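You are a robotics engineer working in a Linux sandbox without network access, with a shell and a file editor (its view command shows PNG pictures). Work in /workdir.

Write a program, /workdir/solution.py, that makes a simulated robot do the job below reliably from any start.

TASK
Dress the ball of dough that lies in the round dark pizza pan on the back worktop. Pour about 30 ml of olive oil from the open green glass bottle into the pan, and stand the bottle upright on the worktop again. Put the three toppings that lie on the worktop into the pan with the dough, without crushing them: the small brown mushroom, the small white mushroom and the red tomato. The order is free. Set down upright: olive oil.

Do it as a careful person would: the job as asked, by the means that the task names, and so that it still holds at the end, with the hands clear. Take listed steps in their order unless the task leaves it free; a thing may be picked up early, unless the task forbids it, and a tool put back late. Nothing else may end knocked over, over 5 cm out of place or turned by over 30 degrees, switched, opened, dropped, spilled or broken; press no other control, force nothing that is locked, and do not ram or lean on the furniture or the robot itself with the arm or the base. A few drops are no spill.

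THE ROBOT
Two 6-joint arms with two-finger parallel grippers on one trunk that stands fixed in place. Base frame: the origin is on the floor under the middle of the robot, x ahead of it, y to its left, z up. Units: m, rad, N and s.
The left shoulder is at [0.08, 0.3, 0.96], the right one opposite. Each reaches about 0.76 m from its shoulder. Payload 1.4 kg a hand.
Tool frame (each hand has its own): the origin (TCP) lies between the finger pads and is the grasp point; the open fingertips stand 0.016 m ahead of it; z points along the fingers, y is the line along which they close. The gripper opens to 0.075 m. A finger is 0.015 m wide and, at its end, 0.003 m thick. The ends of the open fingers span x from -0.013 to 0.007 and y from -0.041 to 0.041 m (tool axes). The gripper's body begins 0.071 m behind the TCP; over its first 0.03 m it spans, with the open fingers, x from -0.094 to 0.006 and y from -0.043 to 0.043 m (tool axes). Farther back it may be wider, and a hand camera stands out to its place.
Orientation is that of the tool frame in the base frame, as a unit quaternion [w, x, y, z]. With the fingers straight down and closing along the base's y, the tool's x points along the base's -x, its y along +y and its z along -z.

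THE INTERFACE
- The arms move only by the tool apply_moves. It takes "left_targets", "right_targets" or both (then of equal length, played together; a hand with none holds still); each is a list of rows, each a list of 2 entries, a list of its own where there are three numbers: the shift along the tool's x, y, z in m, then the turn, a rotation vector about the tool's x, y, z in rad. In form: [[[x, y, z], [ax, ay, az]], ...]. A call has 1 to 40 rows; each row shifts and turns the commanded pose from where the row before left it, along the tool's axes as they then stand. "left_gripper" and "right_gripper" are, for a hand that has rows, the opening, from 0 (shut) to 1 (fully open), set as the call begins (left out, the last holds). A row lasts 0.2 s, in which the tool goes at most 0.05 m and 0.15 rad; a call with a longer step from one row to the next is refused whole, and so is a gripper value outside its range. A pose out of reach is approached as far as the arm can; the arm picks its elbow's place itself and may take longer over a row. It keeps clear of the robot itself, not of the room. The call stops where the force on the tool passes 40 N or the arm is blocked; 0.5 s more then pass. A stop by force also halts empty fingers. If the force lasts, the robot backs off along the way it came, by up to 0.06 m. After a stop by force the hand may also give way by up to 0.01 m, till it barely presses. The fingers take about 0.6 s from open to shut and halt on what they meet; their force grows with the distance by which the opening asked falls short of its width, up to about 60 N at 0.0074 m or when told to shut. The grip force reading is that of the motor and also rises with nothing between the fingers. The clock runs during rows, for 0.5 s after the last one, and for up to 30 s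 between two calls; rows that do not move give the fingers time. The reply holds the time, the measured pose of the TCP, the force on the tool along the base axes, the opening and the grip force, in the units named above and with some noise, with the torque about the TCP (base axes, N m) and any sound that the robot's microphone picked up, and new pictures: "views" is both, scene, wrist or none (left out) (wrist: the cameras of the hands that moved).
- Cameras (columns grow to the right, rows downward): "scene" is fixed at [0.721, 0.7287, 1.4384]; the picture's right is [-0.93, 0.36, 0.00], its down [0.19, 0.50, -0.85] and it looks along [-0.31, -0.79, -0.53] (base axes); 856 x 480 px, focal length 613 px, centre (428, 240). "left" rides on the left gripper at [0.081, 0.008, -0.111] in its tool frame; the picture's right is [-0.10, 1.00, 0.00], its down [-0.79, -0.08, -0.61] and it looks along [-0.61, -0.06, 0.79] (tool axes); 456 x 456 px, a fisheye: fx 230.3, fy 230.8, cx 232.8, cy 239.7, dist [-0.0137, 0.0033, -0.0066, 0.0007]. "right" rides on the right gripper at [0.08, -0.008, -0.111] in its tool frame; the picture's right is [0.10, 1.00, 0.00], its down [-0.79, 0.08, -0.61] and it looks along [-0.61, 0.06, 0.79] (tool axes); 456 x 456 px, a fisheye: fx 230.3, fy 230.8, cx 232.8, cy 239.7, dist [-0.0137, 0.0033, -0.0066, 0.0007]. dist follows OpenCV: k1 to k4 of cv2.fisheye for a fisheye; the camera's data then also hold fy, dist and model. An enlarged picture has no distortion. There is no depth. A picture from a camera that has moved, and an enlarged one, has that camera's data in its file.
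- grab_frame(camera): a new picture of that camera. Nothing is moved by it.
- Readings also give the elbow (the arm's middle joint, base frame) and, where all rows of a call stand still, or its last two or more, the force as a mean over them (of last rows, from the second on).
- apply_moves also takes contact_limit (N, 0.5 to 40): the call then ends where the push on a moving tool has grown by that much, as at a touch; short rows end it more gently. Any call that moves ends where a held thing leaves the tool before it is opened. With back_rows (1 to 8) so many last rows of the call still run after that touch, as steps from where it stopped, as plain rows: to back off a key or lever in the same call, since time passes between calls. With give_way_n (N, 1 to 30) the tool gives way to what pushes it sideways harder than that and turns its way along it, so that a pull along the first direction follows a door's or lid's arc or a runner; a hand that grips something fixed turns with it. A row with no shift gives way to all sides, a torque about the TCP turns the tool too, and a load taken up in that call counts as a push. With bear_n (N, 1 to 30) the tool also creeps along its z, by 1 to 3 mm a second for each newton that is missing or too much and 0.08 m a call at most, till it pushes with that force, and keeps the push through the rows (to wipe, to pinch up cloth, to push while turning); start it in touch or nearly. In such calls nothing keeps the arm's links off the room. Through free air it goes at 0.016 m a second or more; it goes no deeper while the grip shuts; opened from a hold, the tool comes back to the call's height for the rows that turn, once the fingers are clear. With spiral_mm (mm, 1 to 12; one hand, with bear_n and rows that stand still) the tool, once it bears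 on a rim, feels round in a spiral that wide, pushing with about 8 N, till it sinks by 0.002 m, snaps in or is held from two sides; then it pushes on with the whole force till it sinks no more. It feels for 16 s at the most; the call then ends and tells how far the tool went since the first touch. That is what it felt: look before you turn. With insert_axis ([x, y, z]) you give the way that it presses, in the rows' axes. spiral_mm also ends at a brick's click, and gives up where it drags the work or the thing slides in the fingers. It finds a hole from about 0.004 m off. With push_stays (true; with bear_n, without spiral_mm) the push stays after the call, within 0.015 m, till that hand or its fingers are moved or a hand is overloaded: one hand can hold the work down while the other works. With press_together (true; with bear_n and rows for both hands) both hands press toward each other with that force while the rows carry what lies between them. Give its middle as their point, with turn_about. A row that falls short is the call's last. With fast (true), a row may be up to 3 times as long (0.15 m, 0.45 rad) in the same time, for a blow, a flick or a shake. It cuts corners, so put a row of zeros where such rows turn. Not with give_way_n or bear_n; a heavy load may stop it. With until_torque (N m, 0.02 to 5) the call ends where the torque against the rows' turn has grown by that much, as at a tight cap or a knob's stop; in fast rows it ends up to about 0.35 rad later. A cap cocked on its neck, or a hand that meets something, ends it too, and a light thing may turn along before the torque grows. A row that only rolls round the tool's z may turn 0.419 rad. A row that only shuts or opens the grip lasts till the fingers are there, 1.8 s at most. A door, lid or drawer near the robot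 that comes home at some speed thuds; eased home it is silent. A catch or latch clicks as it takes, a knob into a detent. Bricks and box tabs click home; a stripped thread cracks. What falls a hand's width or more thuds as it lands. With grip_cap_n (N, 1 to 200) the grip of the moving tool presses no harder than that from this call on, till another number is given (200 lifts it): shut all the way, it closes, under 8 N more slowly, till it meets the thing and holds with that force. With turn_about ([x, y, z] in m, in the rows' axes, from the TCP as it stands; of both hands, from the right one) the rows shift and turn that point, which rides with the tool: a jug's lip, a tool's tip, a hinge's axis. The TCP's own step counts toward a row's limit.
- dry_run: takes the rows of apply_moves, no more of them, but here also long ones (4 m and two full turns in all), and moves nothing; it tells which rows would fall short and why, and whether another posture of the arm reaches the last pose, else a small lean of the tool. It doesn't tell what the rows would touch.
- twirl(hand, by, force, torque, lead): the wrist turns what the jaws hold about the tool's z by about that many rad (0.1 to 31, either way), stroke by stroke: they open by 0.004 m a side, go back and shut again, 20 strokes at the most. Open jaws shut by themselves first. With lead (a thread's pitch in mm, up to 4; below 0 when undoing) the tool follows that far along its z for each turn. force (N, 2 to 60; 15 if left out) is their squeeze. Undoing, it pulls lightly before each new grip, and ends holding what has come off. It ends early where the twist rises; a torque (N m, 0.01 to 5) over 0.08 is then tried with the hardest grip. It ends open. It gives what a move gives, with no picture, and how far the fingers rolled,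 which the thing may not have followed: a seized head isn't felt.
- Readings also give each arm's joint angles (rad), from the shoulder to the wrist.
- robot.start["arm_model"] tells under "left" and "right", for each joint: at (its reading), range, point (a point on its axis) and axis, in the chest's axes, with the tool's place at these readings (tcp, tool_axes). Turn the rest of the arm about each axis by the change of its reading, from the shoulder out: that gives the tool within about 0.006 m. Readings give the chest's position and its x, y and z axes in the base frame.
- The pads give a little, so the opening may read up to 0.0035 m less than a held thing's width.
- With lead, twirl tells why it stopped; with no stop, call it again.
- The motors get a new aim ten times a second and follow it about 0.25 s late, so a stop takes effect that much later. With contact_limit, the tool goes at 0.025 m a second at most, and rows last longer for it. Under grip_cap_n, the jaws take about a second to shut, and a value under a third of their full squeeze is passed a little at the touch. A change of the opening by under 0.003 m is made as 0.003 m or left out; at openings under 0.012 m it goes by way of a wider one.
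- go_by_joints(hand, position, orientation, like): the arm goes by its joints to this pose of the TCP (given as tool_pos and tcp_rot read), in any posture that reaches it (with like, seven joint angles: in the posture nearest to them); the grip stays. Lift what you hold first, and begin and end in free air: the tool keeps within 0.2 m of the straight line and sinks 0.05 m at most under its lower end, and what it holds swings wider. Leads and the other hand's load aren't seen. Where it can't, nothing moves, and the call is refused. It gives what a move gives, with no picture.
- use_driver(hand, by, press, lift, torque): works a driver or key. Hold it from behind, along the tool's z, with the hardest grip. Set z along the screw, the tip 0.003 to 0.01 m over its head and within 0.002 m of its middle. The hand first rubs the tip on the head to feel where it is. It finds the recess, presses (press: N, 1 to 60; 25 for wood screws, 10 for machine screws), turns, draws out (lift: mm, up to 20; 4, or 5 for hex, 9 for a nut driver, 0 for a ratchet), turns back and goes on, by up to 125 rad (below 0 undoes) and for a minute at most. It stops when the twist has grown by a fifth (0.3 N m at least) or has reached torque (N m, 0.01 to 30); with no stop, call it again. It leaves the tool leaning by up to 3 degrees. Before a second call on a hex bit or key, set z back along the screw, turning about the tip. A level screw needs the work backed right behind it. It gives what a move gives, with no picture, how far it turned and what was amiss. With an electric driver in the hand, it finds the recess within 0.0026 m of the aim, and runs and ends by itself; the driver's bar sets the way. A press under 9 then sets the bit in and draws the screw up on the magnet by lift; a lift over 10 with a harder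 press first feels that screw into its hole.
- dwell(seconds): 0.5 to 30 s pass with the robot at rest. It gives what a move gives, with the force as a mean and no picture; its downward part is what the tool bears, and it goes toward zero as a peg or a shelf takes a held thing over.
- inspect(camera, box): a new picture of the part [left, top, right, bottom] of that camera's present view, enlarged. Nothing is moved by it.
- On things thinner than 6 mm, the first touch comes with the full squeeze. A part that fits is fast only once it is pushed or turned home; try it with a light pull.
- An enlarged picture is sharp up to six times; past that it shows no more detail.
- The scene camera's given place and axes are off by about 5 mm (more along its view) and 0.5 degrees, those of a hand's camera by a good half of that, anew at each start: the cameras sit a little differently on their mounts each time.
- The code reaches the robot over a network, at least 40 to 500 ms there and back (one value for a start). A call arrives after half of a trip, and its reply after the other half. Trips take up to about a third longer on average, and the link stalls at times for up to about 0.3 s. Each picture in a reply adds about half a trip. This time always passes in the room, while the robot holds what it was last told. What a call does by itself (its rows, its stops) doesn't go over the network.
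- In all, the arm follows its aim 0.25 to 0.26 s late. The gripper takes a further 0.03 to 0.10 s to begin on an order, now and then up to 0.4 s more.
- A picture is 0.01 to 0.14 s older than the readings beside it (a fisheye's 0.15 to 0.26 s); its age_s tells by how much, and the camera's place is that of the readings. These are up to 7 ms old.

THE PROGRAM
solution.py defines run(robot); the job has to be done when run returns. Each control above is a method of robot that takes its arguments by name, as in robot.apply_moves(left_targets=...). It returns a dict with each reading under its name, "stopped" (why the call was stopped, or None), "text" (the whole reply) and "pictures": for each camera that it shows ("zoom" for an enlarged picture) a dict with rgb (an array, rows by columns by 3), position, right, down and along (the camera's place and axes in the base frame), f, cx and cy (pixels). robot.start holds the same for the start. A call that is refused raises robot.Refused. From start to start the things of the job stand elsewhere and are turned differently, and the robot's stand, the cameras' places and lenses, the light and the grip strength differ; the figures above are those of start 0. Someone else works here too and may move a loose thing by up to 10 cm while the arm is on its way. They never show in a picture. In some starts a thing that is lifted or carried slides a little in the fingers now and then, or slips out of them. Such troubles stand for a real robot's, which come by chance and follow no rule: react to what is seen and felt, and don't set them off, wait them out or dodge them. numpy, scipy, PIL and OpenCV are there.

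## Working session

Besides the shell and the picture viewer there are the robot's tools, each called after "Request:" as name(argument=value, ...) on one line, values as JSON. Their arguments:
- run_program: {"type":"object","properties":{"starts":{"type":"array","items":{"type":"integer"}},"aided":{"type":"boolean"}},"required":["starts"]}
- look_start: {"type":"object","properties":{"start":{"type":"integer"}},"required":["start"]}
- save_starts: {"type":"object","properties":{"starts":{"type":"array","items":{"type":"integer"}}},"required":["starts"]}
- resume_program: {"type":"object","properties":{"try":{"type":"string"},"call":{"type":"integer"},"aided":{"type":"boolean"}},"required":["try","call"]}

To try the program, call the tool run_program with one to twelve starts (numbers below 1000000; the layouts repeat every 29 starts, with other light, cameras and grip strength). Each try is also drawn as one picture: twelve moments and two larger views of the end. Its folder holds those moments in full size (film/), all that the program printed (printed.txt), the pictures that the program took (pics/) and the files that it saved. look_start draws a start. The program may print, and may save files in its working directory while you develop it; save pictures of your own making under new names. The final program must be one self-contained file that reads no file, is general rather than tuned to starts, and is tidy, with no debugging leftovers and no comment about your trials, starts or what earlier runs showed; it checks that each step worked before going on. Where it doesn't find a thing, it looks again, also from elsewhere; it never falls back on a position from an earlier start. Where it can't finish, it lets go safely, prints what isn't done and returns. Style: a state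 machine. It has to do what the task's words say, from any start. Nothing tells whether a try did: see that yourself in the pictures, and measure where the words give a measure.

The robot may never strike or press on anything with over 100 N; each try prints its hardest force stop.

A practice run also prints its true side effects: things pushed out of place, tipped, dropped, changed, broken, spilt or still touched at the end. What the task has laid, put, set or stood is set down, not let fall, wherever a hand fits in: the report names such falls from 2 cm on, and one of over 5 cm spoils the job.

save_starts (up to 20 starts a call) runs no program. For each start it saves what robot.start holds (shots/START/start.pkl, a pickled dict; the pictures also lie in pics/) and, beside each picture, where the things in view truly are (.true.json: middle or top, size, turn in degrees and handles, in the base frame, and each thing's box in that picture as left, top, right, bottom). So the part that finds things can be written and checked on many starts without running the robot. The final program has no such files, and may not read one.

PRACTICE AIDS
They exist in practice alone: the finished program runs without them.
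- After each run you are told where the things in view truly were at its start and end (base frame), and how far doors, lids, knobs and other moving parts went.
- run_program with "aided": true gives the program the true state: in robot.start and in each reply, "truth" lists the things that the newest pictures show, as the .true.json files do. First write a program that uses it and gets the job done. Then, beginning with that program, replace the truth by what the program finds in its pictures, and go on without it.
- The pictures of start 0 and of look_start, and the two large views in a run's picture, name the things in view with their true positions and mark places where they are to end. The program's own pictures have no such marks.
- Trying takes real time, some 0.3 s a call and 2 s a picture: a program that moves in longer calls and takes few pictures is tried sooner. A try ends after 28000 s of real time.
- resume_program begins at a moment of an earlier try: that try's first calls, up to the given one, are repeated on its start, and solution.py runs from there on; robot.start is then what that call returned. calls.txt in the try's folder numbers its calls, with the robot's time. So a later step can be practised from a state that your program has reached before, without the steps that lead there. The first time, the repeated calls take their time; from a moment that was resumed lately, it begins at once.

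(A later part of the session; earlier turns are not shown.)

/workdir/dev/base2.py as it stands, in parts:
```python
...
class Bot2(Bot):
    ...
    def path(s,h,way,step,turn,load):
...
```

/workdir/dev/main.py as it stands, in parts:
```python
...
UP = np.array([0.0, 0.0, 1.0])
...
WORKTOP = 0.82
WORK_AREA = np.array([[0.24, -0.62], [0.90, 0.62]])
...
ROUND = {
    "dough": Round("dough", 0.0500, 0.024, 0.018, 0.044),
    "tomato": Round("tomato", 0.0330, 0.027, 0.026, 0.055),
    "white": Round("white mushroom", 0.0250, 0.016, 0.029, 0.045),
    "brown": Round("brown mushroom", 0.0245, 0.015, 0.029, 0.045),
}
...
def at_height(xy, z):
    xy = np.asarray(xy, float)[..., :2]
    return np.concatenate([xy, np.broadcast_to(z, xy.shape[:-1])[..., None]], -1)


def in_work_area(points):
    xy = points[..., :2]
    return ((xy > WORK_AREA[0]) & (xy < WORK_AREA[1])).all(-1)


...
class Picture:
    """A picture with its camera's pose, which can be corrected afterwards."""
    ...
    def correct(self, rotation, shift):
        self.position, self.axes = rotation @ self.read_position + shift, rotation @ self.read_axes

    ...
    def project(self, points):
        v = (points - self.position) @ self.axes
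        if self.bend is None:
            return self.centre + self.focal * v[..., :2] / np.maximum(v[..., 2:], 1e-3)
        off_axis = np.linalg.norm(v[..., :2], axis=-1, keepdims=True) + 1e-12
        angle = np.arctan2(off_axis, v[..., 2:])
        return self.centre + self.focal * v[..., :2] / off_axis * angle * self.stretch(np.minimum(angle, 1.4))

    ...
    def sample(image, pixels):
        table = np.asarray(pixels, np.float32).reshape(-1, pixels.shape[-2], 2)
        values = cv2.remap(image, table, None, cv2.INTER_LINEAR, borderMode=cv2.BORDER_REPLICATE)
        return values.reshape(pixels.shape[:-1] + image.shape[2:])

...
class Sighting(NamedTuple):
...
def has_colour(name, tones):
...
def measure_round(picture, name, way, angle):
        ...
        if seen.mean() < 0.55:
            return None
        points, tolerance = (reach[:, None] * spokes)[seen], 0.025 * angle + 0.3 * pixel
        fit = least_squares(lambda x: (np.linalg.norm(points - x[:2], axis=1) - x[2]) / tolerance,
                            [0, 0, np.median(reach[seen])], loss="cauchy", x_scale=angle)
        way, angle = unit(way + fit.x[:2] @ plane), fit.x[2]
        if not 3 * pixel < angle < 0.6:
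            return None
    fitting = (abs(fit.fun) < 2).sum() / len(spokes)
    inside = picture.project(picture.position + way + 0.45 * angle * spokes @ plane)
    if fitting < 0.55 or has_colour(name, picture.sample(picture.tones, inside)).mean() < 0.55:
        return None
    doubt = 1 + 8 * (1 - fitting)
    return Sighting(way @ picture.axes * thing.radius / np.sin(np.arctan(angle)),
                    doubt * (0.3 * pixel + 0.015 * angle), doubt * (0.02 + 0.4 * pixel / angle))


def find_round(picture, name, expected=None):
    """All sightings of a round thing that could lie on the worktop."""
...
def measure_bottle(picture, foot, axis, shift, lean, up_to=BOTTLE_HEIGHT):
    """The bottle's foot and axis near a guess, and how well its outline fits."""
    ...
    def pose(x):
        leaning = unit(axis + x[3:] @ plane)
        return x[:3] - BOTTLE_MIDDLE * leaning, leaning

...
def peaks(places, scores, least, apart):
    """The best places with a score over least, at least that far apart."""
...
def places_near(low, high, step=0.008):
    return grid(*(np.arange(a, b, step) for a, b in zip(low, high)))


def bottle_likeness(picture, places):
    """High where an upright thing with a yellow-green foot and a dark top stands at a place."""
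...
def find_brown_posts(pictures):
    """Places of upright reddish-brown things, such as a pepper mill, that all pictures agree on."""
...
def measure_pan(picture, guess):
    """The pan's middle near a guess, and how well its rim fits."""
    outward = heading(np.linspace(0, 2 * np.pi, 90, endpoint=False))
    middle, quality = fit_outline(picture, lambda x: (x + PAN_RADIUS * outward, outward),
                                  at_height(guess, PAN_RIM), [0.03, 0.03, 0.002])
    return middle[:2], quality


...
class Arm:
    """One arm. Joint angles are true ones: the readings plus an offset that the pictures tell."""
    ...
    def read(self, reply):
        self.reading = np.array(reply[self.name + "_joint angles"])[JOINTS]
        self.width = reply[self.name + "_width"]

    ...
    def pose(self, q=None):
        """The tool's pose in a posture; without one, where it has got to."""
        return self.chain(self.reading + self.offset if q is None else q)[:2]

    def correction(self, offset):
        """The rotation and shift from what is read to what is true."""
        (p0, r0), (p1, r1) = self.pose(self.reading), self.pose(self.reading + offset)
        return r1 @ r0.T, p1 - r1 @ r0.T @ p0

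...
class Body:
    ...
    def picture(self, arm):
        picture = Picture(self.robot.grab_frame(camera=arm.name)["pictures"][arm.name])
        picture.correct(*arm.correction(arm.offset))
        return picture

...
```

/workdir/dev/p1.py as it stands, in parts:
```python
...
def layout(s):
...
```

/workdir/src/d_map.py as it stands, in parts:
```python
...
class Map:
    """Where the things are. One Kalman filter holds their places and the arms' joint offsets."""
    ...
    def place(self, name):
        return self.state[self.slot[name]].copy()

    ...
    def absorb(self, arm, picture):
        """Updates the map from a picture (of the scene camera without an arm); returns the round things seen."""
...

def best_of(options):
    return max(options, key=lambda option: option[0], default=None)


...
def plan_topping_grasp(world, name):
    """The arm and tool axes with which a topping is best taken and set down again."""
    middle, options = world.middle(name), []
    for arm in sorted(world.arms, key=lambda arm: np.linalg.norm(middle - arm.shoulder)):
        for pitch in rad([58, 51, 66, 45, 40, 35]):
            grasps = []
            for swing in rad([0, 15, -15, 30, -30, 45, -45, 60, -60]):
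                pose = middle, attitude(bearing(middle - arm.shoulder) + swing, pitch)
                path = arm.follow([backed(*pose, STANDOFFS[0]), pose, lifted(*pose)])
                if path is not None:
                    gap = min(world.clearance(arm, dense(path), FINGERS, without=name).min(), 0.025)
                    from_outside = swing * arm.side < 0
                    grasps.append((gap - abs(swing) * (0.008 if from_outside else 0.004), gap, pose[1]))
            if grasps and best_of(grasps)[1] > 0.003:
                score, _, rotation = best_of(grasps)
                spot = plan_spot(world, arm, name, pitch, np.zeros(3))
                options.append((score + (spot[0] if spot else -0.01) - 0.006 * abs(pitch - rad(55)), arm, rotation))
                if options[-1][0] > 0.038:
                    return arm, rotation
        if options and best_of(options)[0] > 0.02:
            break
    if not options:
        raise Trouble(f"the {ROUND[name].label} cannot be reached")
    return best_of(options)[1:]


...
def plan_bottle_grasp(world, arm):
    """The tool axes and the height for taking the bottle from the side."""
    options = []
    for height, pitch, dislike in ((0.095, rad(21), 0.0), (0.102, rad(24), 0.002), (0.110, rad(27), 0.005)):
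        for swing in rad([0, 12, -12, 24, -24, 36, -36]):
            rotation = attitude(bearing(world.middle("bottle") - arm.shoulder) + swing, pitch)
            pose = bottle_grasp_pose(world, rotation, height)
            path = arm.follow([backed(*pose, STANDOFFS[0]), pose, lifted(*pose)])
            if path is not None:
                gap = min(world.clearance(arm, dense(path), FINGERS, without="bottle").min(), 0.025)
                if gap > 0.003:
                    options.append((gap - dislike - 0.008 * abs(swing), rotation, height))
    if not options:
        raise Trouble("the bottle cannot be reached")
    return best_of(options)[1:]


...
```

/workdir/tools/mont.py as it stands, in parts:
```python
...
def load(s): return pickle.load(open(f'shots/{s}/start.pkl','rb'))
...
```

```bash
        body.fingers(arm, OPENING)
        self.withdraw(arm, STANDOFFS[0])
        self.arm = None
        return self.survey

    def report(self):
        missing = self.undone()
        print("Not done: " + ", ".join(missing) if missing else f"Done, with about {self.oil:.0f} ml of oil.")


def run(robot):
    Job(robot).run()
E
cat > dev/hook.py <<'E'


# ================= development hook (not part of the final program)
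import pickle, time as _time, traceback
np.set_printoptions(precision=4, suppress=True, linewidth=200)
def _truth(r):
    T={}
    for t in r.get('truth',[]):
        n=t['name']
        if n=='mushroom': n='mush'+str(sum(k.startswith('mush') for k in T))
        n={'dough ball':'dough','olive oil bottle':'bottle','pizza pan':'pan','pepper mill':'mill'}.get(n,n)
        if 'centre' in t and (n in('dough','bottle','pan','mill','tomato') or n.startswith('mush')): T[n]=t
    return T
class _Rec:
    def __init__(s,robot):
        s.r=robot;s.start=robot.start;s.Refused=robot.Refused;s.log=[('start',{},robot.start,{})];s.job=None;s.state=''
    def __getattr__(s,name):
        def f(**kw):
            r=getattr(s.r,name)(**kw);j=s.job
            note=dict(state=s.state,target=j.target,x=j.world.state.copy(),known=set(j.world.known),pan=j.world.pan,
                      arms={a.name:(a.aim,a.trim,a.commanded,a.load,a.holds) for a in j.body.arms},measured=getattr(j,'measured',None),held=getattr(j,'held',None),foot=getattr(j,'foot',None),axis=getattr(j,'axis',None),spot=getattr(j,'spot',None))
            s.log.append((name,kw,r,note));return r
        return f
def _dev(robot):
    rec=_Rec(robot);job=Job(rec);rec.job=job
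    for n in ('raise_hands survey choose watch_pan take_bottle carry_bottle start_flow dose stand_bottle release_bottle take_topping place_topping recover').split():
        if not hasattr(job,n): continue
        def wrap(fn,n=n):
            def g():
                rec.state=n;return fn()
            g.__name__=n;return g
        setattr(job,n,wrap(getattr(job,n)))
    return rec,job
def run(robot):
    rec,job=_dev(robot)
    if 'DEV' in globals(): DEV(rec,job)
    try: job.run()
    finally: pickle.dump(rec.log,open('log.pkl','wb'))
E
cat > tools/build.sh <<'E'
#!/bin/sh
# build.sh [extra dev files]: without arguments the clean program
cd /workdir; cat src/a_head.py src/b_vision.py src/c_arm.py src/d_map.py src/e_job.py > dev/main.py
cat dev/main.py "$@" > solution.py
E
chmod +x tools/build.sh; tools/build.sh dev/hook.py
cat > dev/p1.py <<'E'
import sys;sys.path.insert(0,'dev')
from main import *
import pickle,json,glob,time
np.set_printoptions(precision=3,suppress=True,linewidth=200)
def layout(s):
    T={}
    for f in glob.glob(f'shots/{s}/pics/*.true.json'):
        for t in json.load(open(f))['things']:
            n=t['name']
            if n=='mushroom': n='brown' if t['centre'][1]>0 else 'white'
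            n={'dough ball':'dough','olive oil bottle':'bottle','pizza pan':'pan'}.get(n,n)
            if 'centre' in t:T[n]=np.array(t['centre'])[:2]
    return T
def sim(s,T,rng,verbose=True):
    st=pickle.load(open(f'shots/{s}/start.pkl','rb'));arms=Arm('left',st),Arm('right',st);w=Map(arms);L,R=arms
    for a in arms: a.offset=rng.normal(size=6)*rad([.7,1,1,3,2,2.5]);a.aim=a.reading=a.home
    for n in(*ROUND,'bottle'): w.put(n,T[n],.01)
    w.pan=T['pan'];w.posts=[T['pan0']+[.103,.241],T['pan0']+[.187,.39]];out=[]
    def go(a,q,tag):
        if q is None: raise Trouble(tag+' ik')
        try: p=plan_route(w,a,q)
        except Trouble: raise Trouble(tag+' route')
        g=w.clearance(a,dense([a.q]+p)).min();a.aim=a.reading=q-a.offset
        if g<.008: out.append(f'[{tag} {len(p)} {g*1e3:.0f}]')
    try:
        spot=plan_pour_spot(w,L)
        views = [(rad(yaw), rad(e), d) for e in (52, 46, 40) for d in (0.38, 0.33) for yaw in (50, 62, 38)]
        go(R,plan_view(w,R,at_height(spot,PAN_FLOOR),views),'watch');out.append('W%.0f'%np.degrees(np.arcsin(-R.pose()[1][2,2])))
        rot,h=plan_bottle_grasp(w,L);pose=bottle_grasp_pose(w,rot,h)
        out.append(f'B h{h} sw{np.degrees(bearing(rot[:,2])-bearing(pose[0]-L.shoulder)):.0f}')
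        go(L,L.solve(*backed(*pose,.09)),'preB')
        foot=(at_height(T['bottle'],WORKTOP)-pose[0])@rot;axis=UP@rot
        hs=np.array([0.018, 0.05, 0.08, 0.11, 0.135, 0.165, 0.187]);L.holds='bottle';L.grip=gripping(.06,np.c_[foot+hs[:,None]*axis,np.interp(hs,*BOTTLE.T)+.002])
        ql=L.solve(*lifted(*pose,.07));L.aim=ql-L.offset
        tilts,first=plan_pour(w,L,spot,foot,axis);out.append('P%.0f j6 %.0f tilt %.0f-%.0f'%(w.clearance(L,tilts).min()*1e3,np.degrees(tilts[-1][5]),*[np.degrees(np.arccos((L.pose(tilts[i])[1]@axis)[2])) for i in (first,-1)]))
        go(L,tilts[0],'carry');go(L,L.solve(*lifted(*pose,.06)),'back');L.holds=None;L.grip=FINGERS
        L.aim=L.solve(*backed(*pose,.09))-L.offset
        go(L,L.home+L.offset,'homeL');go(R,R.home+R.offset,'homeR')
        for n in TOPPINGS:
            a,rot=plan_topping_grasp(w,n);m=w.middle(n);pitch=np.arcsin(-rot[2,2]);o=arms[a is L]
            go(o,o.home+o.offset,'clear')
            path=a.follow([backed(m,rot,.09),(m,rot),lifted(m,rot)]);g=w.clearance(a,dense(path),FINGERS,without=n).min()
            go(a,path[0],'pre'+n);a.aim=path[2]-a.offset;a.holds=n;a.grip=gripping(2*ROUND[n].radius,np.r_[0,0,0,ROUND[n].radius])
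            spots=[(plan_spot(w,a,n,pitch+c,np.zeros(3)),c) for c in rad([0,-7,7,-14,14])]
            sp=best_of([(x[0]-.04*abs(c),x[1],c) for x,c in spots if x and x[0]>-.005])
            if sp is None: raise Trouble('no spot '+n)
            go(a,a.solve(*lifted(*sp[1])),'to'+n);a.holds=None;a.grip=FINGERS;w.put(n,sp[1][0],.01)
            a.aim=(lambda q:q if q is not None else a.solve(*backed(*sp[1],.05)))(a.solve(*backed(*sp[1],.08)))-a.offset
            out.append(f"| {n[0]}{a.name[0].upper()} p{np.degrees(pitch):.0f}{np.degrees(sp[2]):+.0f} sw{np.degrees(bearing(rot[:,2])-bearing(m-a.shoulder)):.0f} g{g*1e3:.0f} @{np.degrees(bearing(sp[1][0][:2]-w.pan)):.0f} s{sp[0]*1e3:.0f}")
        for a in arms: go(a,a.home+a.offset,'end')
    except Trouble as e:
        out.append('FAIL '+str(e));print(s,' '.join(out));return False
    if verbose: print(s,' '.join(out))
    return True
if __name__=='__main__':
  for s in range(29):
    T=layout(s);T['pan0']=T['pan'];t=time.time();sim(s,T,np.random.default_rng(s))
  print(time.time()-t)
E
timeout 570 python3 dev/p1.py
```

```text
0 W57 B h0.095 sw-12 P14 j6 -106 tilt 61-99 | wR p58+0 sw-0 g41 @-120 s17 | tR p58+0 sw0 g38 @180 s18 | bL p58+0 sw0 g41 @120 s18
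1 W57 B h0.095 sw-0 P15 j6 -103 tilt 61-99 | wR p58+0 sw0 g41 @-120 s17 | tR p51+0 sw-0 g39 @180 s18 | bL p58+0 sw0 g41 @120 s18
2 W57 B h0.095 sw24 P14 j6 -106 tilt 61-99 | wR p58+0 sw0 g41 @-120 s17 | tR p58+0 sw0 g38 @180 s18 | bL p58+0 sw0 g41 @120 s18
3 W57 B h0.095 sw-0 P16 j6 -103 tilt 61-99 | wR p58+0 sw0 g41 @-120 s17 | tR p58+0 sw0 g38 @180 s18 | bL p58+0 sw0 g41 @120 s18
4 W57 B h0.095 sw0 P16 j6 -103 tilt 61-99 | wR p58+0 sw-0 g41 @-120 s17 | tR p58+0 sw0 g38 @180 s17 | bL p58+0 sw0 g41 @120 s18
5 W57 B h0.11 sw-0 P15 j6 -105 tilt 61-97 | wR p58+0 sw0 g41 @-120 s17 | tR p40+0 sw-0 g19 @180 s18 | bL p58+0 sw0 g41 @120 s18
6 W57 B h0.095 sw-0 P15 j6 -103 tilt 61-99 | wR p58+0 sw-0 g41 @-120 s17 | tR p58+0 sw-0 g38 @180 s18 | bL p58+0 sw0 g41 @120 s18
7 W57 B h0.095 sw24 P15 j6 -103 tilt 61-99 | wR p58+0 sw-0 g41 @-120 s17 | tR p58+0 sw0 g38 @180 s18 | bL p58+0 sw0 g41 @120 s18
8 W57 B h0.095 sw12 P14 j6 -106 tilt 61-99 | wR p58+0 sw0 g41 @-120 s17 | tR p51+0 sw0 g39 @180 s18 | bL p58+0 sw0 g41 @120 s18
9 W57 B h0.095 sw24 P15 j6 -103 tilt 61-99 | wR p58+0 sw0 g41 @-120 s17 | tR p58+0 sw-0 g38 @180 s18 | bL p58+0 sw-0 g41 @120 s18
10 W57 B h0.095 sw-35 P15 j6 -103 tilt 61-99 | wR p58+0 sw0 g41 @-120 s17 | tR p58+0 sw-0 g38 @180 s17 | bL p58+0 sw0 g41 @120 s18
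11 W57 B h0.095 sw-12 P14 j6 -106 tilt 61-99 | wR p58+0 sw0 g41 @-120 s17 | tR p40+0 sw0 g19 @180 s18 | bL p58+0 sw0 g41 @120 s18
12 W57 B h0.095 sw0 P16 j6 -103 tilt 61-99 | wR p58+0 sw0 g41 @-120 s17 | tR p58+0 sw0 g38 @180 s18 | bL p58+0 sw30 g25 @120 s18
13 W57 B h0.095 sw12 P15 j6 -103 tilt 61-99 | wR p58+0 sw0 g41 @-120 s17 | tR p51+0 sw0 g39 @180 s18 | bL p58+0 sw0 g41 @120 s18
14 W57 B h0.095 sw-0 P16 j6 -103 tilt 61-99 | wR p58+0 sw-0 g41 @-120 s17 | tR p58+0 sw-0 g38 @180 s17 | bL p58+0 sw0 g41 @120 s18
15 W57 B h0.095 sw35 P15 j6 -103 tilt 61-99 | wR p58+0 sw0 g41 @-105 s17 | tR p58+0 sw0 g38 @-165 s18 | bL p58+0 sw0 g30 @120 s18
16 W57 B h0.095 sw-12 P16 j6 -103 tilt 61-99 | wR p58+0 sw0 g41 @-120 s17 | tR p58+0 sw0 g38 @180 s17 | bL p58+0 sw15 g29 @120 s18
17 W57 B h0.095 sw-24 P15 j6 -103 tilt 61-99 | wR p58+0 sw0 g41 @-120 s17 | tR p58+0 sw0 g38 @180 s18 | bL p58+0 sw0 g41 @120 s18
18 W57 B h0.095 sw-36 P15 j6 -103 tilt 61-99 | wR p58+0 sw-0 g41 @-120 s17 | tR p58+0 sw0 g38 @180 s18 | bL p58+0 sw0 g32 @120 s18
19 W57 B h0.095 sw-12 P16 j6 -103 tilt 61-99 | wR p58+0 sw-0 g41 @-120 s17 | tR p58+0 sw0 g38 @180 s18 | bL p58+0 sw-0 g41 @120 s18
20 W57 B h0.095 sw24 P15 j6 -103 tilt 61-99 | wR p58+0 sw-0 g41 @-120 s17 | tR p58+0 sw0 g38 @180 s18 | bL p58+0 sw0 g41 @120 s18
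21 W57 B h0.102 sw-0 P15 j6 -103 tilt 61-98 | wR p58+0 sw0 g41 @-120 s17 | tR p58+0 sw0 g38 @180 s18 | bL p58+0 sw0 g26 @120 s18
22 W57 B h0.095 sw24 P15 j6 -103 tilt 61-99 | wR p58+0 sw0 g41 @-120 s17 | tR p58+0 sw0 g38 @180 s17 | bL p58+0 sw45 g26 @120 s18
23 W57 B h0.095 sw-12 P15 j6 -103 tilt 61-99 | wR p58+0 sw-0 g41 @-120 s17 | tR p58+0 sw0 g38 @180 s17 | bL p58+0 sw0 g41 @120 s18
24 W57 B h0.095 sw24 P15 j6 -103 tilt 61-99 | wR p58+0 sw0 g41 @-120 s17 | tR p58+0 sw0 g32 @180 s18 | bL p58+0 sw0 g41 @120 s18
25 W57 B h0.095 sw0 P16 j6 -103 tilt 61-99 | wR p58+0 sw0 g41 @-120 s17 | tR p35+7 sw-0 g6 @180 s13 | bL p51+0 sw30 g26 @120 s18
26 W57 B h0.11 sw0 P15 j6 -102 tilt 61-97 | wR p58+0 sw0 g41 @-120 s17 | tR p58+0 sw0 g38 @180 s18 | bL p66+0 sw60 g16 @105 s18
27 W57 B h0.095 sw0 P15 j6 -103 tilt 61-99 | wR p58+0 sw0 g41 @-120 s17 | tR p51+0 sw0 g39 @180 s18 | bL p51+0 sw-45 g26 @120 s18
28 W57 B h0.095 sw-12 P15 j6 -103 tilt 61-99 | wR p58+0 sw0 g41 @-120 s17 | tR p58+0 sw0 g38 @180 s17 | bL p58+0 sw0 g41 @120 s18
2.720261335372925
```

```bash
cd /workdir; python3 - <<'E'
s=open('src/d_map.py').read()
s=s.replace('''                    from_outside = swing * arm.side < 0
                    grasps.append((gap - abs(swing) * (0.008 if from_outside else 0.004), gap, pose[1]))''','''                    grasps.append((gap - 0.004 * awkwardness(arm, swing), gap, pose[1]))''')
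s=s.replace("options.append((gap - dislike - 0.008 * abs(swing), rotation, height))","options.append((gap - dislike - 0.01 * awkwardness(arm, swing), rotation, height))")
s=s.replace('''def best_of(options):''','''def awkwardness(arm, swing):
    """Turning the hand aside counts more where the wrist then swings out over the cluttered ends of the worktop."""
    return abs(swing) * (2.5 if swing * arm.side < 0 else 1)


def best_of(options):''')
open('src/d_map.py','w').write(s)
E
tools/build.sh dev/hook.py; cat > dev/t11.py <<'E'
import sys;sys.path.insert(0,'dev')
from main import *
import main,pickle,time
from p1 import layout
for s in (10,16,26,25,4,18):
    L=pickle.load(open(f'runs/011_start{s}/log.pkl','rb'));T=layout(s)
    arms=Arm('left',L[0][2]),Arm('right',L[0][2]);w=Map(arms);r=L[1][2];t=time.time()
    for a in arms:a.read(r)
    pics=[Picture(r['pictures'][a.name]) for a in arms]
    seen=[w.absorb(a,p) for a,p in zip(arms,pics)];t1=time.time()-t
    for a,p in zip(arms,pics):p.correct(*a.correction(a.offset))
    pan=[measure_pan(p,w.place('dough')) for p in pics]
    B=[]
    for a,p in zip(arms,pics):
        pl=places_near(*WORK_AREA);sc=bottle_likeness(p,pl)
        for c in peaks(pl,sc,0.15,.04)[:3]:
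            f,ax,q=measure_bottle(p,at_height(c,WORKTOP),UP,.008,.015);i=np.linalg.norm(pl-c,axis=-1).argmin()
            B.append(f"{a.name[0]}{np.round((f-np.r_[T['bottle'],WORKTOP])*1e3).astype(int)} {sc.ravel()[i]:.2f} {q:.2f}")
    print(s,[len(x) for x in seen],' '.join(f"{n[0]}{np.round((w.place(n)-T[n])*1e3).astype(int)}" for n in ROUND),'pan',[(np.round((m-w.place('dough'))*1e3).astype(int).tolist(),round(float(q),2)) for m,q in pan],'posts',[np.round((p-T['pan'])*1e3).astype(int).tolist() for p in find_brown_posts(pics)],f'{t1:.1f} {time.time()-t:.1f}')
    print('    ',' | '.join(B))
E
python3 dev/t11.py
```

```text
10 [4, 2] d[-191 -241] t[-19   0] w[275 230] b[-11  -2] pan [([-71, 57], 0.23), ([3, -34], 0.05)] posts [[80, 220], [120, 252], [144, 372]] 0.3 1.0
     l[-7 -9 -1] 1.53 0.72 | l[57 -6 -9] 1.30 0.41 | l[ -3 -10  -6] 0.98 0.71 | r[-11  -8  -2] 1.09 0.76 | r[44 76  2] 0.72 0.46 | r[-1  8 -9] 0.61 0.77
16 [4, 4] d[-2 -3] t[-2 -1] w[304 209] b[ 3 -4] pan [([0, 2], 0.64), ([-6, -14], 0.5)] posts [[94, 226], [142, 250], [198, 362], [246, 378], [150, 346]] 0.3 1.0
     l[ 4 -3  6] 1.18 0.79 | l[69 -5 -2] 1.10 0.39 | l[338  22   6] 1.04 0.30 | r[ 6 -2 -1] 1.33 0.73 | r[ 64 115  -7] 1.28 0.51 | r[ 82 149   8] 0.84 0.47
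26 [3, 4] d[-102  535] t[-39 -53] w[-40 -74] b[-150 -182] pan [([-51, -65], 0.17), ([-91, -25], 0.42)] posts [] 0.3 0.9
     l[-31 -25   4] 0.97 0.46 | l[163 -70 -10] 0.85 0.30 | l[ 26 -29 -11] 0.73 0.39 | r[-133 -186   10] 0.67 0.49 | r[-134 -284   -7] 0.50 0.21 | r[ -67 -162   -4] 0.50 0.33
25 [4, 4] d[-19  -6] t[-6  0] w[ 12 920] b[-24 -18] pan [([-10, 0], 0.43), ([-2, -9], 0.55)] posts [[76, 220], [156, 356], [28, 252]] 0.3 0.9
     l[ 44 -15   2] 1.37 0.45 | l[-20 -19  -9] 1.18 0.67 | l[ 92   0 -18] 0.64 0.49 | r[-13   4  -5] 0.97 0.66 | r[44 97  1] 0.80 0.44 | r[ -3  22 -16] 0.77 0.70
4 [4, 4] d[-2  2] t[21 -5] w[210 385] b[-10  -8] pan [([3, -2], 0.58), ([-4, -12], 0.49)] posts [[78, 234], [158, 370], [206, 386], [118, 266]] 0.3 1.0
     l[-12  -3  -3] 1.12 0.71 | l[37 12 -4] 1.04 0.43 | l[275 105  14] 0.71 0.26 | r[-16  -2  -6] 1.29 0.71 | r[24 95  2] 1.12 0.50 | r[10 65  9] 0.84 0.50
18 [4, 4] d[-7 -2] t[-9  1] w[-7  2] b[ 0 -4] pan [([2, 0], 0.58), ([3, 2], 0.57)] posts [[94, 228], [174, 356], [230, 356], [214, 404]] 0.2 0.9
     l[ 4 -4  3] 1.46 0.74 | l[ 65  -9 -22] 1.40 0.67 | l[19 -7 -7] 1.07 0.75 | r[ 81 103   2] 1.21 0.43 | r[7 6 2] 1.16 0.71 | r[ 57  70 -16] 1.02 0.65/workdir/dev/main.py:203: RuntimeWarning: invalid value encountered in arccos
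  yield way, np.arccos(np.dot(rim, way)).mean() / flatness(ROUND[name], way)
```

```bash
cd /workdir; python3 - <<'E'
s=open('src/b_vision.py').read()
s=s.replace("np.arccos(np.dot(rim, way)).mean()","np.linalg.norm(rim - way, axis=1).mean()")
s=s.replace('''    fitting = (abs(fit.fun) < 2).sum() / len(spokes)
    inside = picture.project(picture.position + way + 0.45 * angle * spokes @ plane)
    if fitting < 0.55 or has_colour(name, picture.sample(picture.tones, inside)).mean() < 0.55:
        return None
''','''    inner, outer = (picture.sample(picture.tones, picture.project(picture.position + way + share * spokes @ plane))
                    for share in (0.7 * angle, 1.15 * angle + 2 * pixel))
    stands_out = (inner - outer)[:, 1 if name == "tomato" else 0] > 0.25
    fitting = ((abs(fit.fun) < 2) & stands_out[seen]).sum() / len(spokes)
    if "LOG" in globals(): LOG.append((way, angle, fitting, has_colour(name, inner).mean(), np.median(inner, 0), inner[:,0].std()))
    if fitting < 0.55 or has_colour(name, inner).mean() < 0.55:
        return None
''')
open('src/b_vision.py','w').write(s)
E
tools/build.sh dev/hook.py; cat > dev/t12.py <<'E'
import sys;sys.path.insert(0,'dev')
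from main import *
import main,pickle,time
from p1 import layout
main.LOG=[];P=[];out={n:([],[]) for n in ROUND};miss=[]
for s in (10,16,26,25,4,18):
    L=pickle.load(open(f'runs/011_start{s}/log.pkl','rb'))
    P+=[(s,i,k,d) for i,l in enumerate(L[1:]) for k,d in l[2]['pictures'].items()]
for s in range(40):
    P+=[(s,-1,k,d) for k,d in pickle.load(open(f'shots/{s}/start.pkl','rb'))['pictures'].items()]
for s,i,k,d in P:
    T=layout(s%29);p=Picture(d)
    for n,th in ROUND.items():
        main.LOG.clear();find_round(p,n);v=np.r_[T[n],.847]-p.position;dist=np.linalg.norm(v)
        for way,ang,fit,col,med,sd in main.LOG:
            r=th.radius/np.sin(np.arctan(ang));pt=p.position+way*r
            true=way@v/dist>np.cos(.22) and abs(np.log(r/dist))<.2
            if true or (abs(pt[2]-.847)<.02+.2*r and in_work_area(pt) and col>.4): out[n][0 if true else 1].append((fit,col,*med,sd,ang*p.focal[0],s,i,'slr'.index(k[0])))
for n in ROUND:
    a,b=map(np.array,out[n]);print(n,len(a),len(b))
    for q in (2,10,50,98): print('  true',q,np.percentile(a[:,:7],q,axis=0).round(2))
    if len(b):
        for r in b[np.argsort(-b[:,0])[:6]]: print('  false',r.round(2))
E
python3 dev/t12.py
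```

```text
dough 152 177
  true 2 [ 0.15  0.75  0.53 -0.04 -0.06  0.04 16.68]
  true 10 [ 0.52  1.    1.04 -0.03 -0.01  0.06 18.46]
  true 50 [ 0.88  1.    1.32 -0.01  0.03  0.14 25.2 ]
  true 98 [ 1.    1.    1.48  0.01  0.07  0.42 35.26]
  false [ 0.56  1.    1.37 -0.03  0.02  0.07 14.03 26.    2.    2.  ]
  false [ 0.54  1.    1.25 -0.03 -0.05  0.13 31.68 11.   -1.    0.  ]
  false [ 0.52  1.    1.19 -0.03 -0.06  0.14 22.45 23.   -1.    0.  ]
  false [ 0.5   1.    1.37 -0.03  0.03  0.12 15.6  26.    1.    2.  ]
  false [ 0.48  0.92  0.68 -0.02 -0.04  0.45 43.1  17.   -1.    2.  ]
  false [ 0.46  0.9   0.64 -0.   -0.01  0.17 33.38  3.   -1.    0.  ]
tomato 87 9
  true 2 [ 0.52  0.74 -0.32  0.95  0.38  0.1   8.68]
  true 10 [ 0.58  0.85 -0.19  1.08  0.45  0.15  9.36]
  true 50 [ 0.88  1.    0.07  1.15  0.55  0.26 14.14]
  true 98 [ 1.    1.    0.29  1.26  0.72  0.45 28.45]
  false [ 0.62  1.    0.23  1.02  0.39  0.32  8.39 25.    2.    1.  ]
  false [ 0.58  1.    0.09  1.22  0.51  0.41 15.64 18.   -1.    2.  ]
  false [ 0.58  0.96 -0.31  1.25  0.57  0.43 13.93 31.   -1.    0.  ]
  false [ 0.56  0.96 -0.04  1.16  0.64  0.24 25.13 26.   -1.    2.  ]
  false [ 0.54  0.73  0.14  1.12  0.59  0.23 20.54 22.   -1.    2.  ]
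  false [ 0.48  0.77 -0.55  1.2   0.57  0.51 17.9  37.   -1.    0.  ]
white 86 303
  true 2 [ 0.18  0.58  0.45 -0.03 -0.07  0.05  8.15]
  true 10 [ 0.31  0.75  0.58 -0.03 -0.02  0.07  9.13]
  true 50 [ 0.9   1.    1.19 -0.01 -0.    0.13 14.11]
  true 98 [ 1.    1.    1.46  0.01  0.03  0.57 32.53]
  false [ 0.65  1.    1.12 -0.03 -0.02  0.08  9.39 26.    1.    1.  ]
  false [ 0.65  0.83  0.55 -0.03 -0.06  0.09 14.81 31.   -1.    0.  ]
  false [ 0.56  1.    1.1  -0.03 -0.01  0.08  9.48 26.    2.    1.  ]
  false [ 0.56  1.    0.93 -0.04 -0.06  0.07 14.07 22.   -1.    0.  ]
  false [ 0.54  0.92  0.61 -0.02  0.03  0.1  15.58  6.   -1.    1.  ]
  false [ 0.54  1.    1.1  -0.02 -0.01  0.14  7.79 16.    3.    1.  ]
brown 84 12
  true 2 [0.27 0.7  0.33 0.15 0.18 0.05 7.49]
  true 10 [0.48 0.82 0.45 0.17 0.22 0.07 8.67]
  true 50 [ 0.77  1.    0.82  0.18  0.25  0.18 14.96]
  true 98 [ 1.    1.    0.96  0.22  0.3   0.35 32.72]
  false [ 0.73  1.    0.87  0.15  0.23  0.22  7.97 25.    4.    2.  ]
  false [ 0.73  1.    0.9   0.17  0.22  0.19  8.1  18.    4.    2.  ]
  false [ 0.73  1.    0.86  0.16  0.22  0.15  6.78 26.    2.    2.  ]
  false [ 0.71  1.    0.91  0.16  0.22  0.14  6.82 26.    1.    2.  ]
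  false [ 0.65  1.    0.82  0.18  0.22  0.2   7.34 16.    1.    2.  ]
  false [ 0.58  1.    0.94  0.16  0.23  0.19  7.46 16.    2.    2.  ]
```

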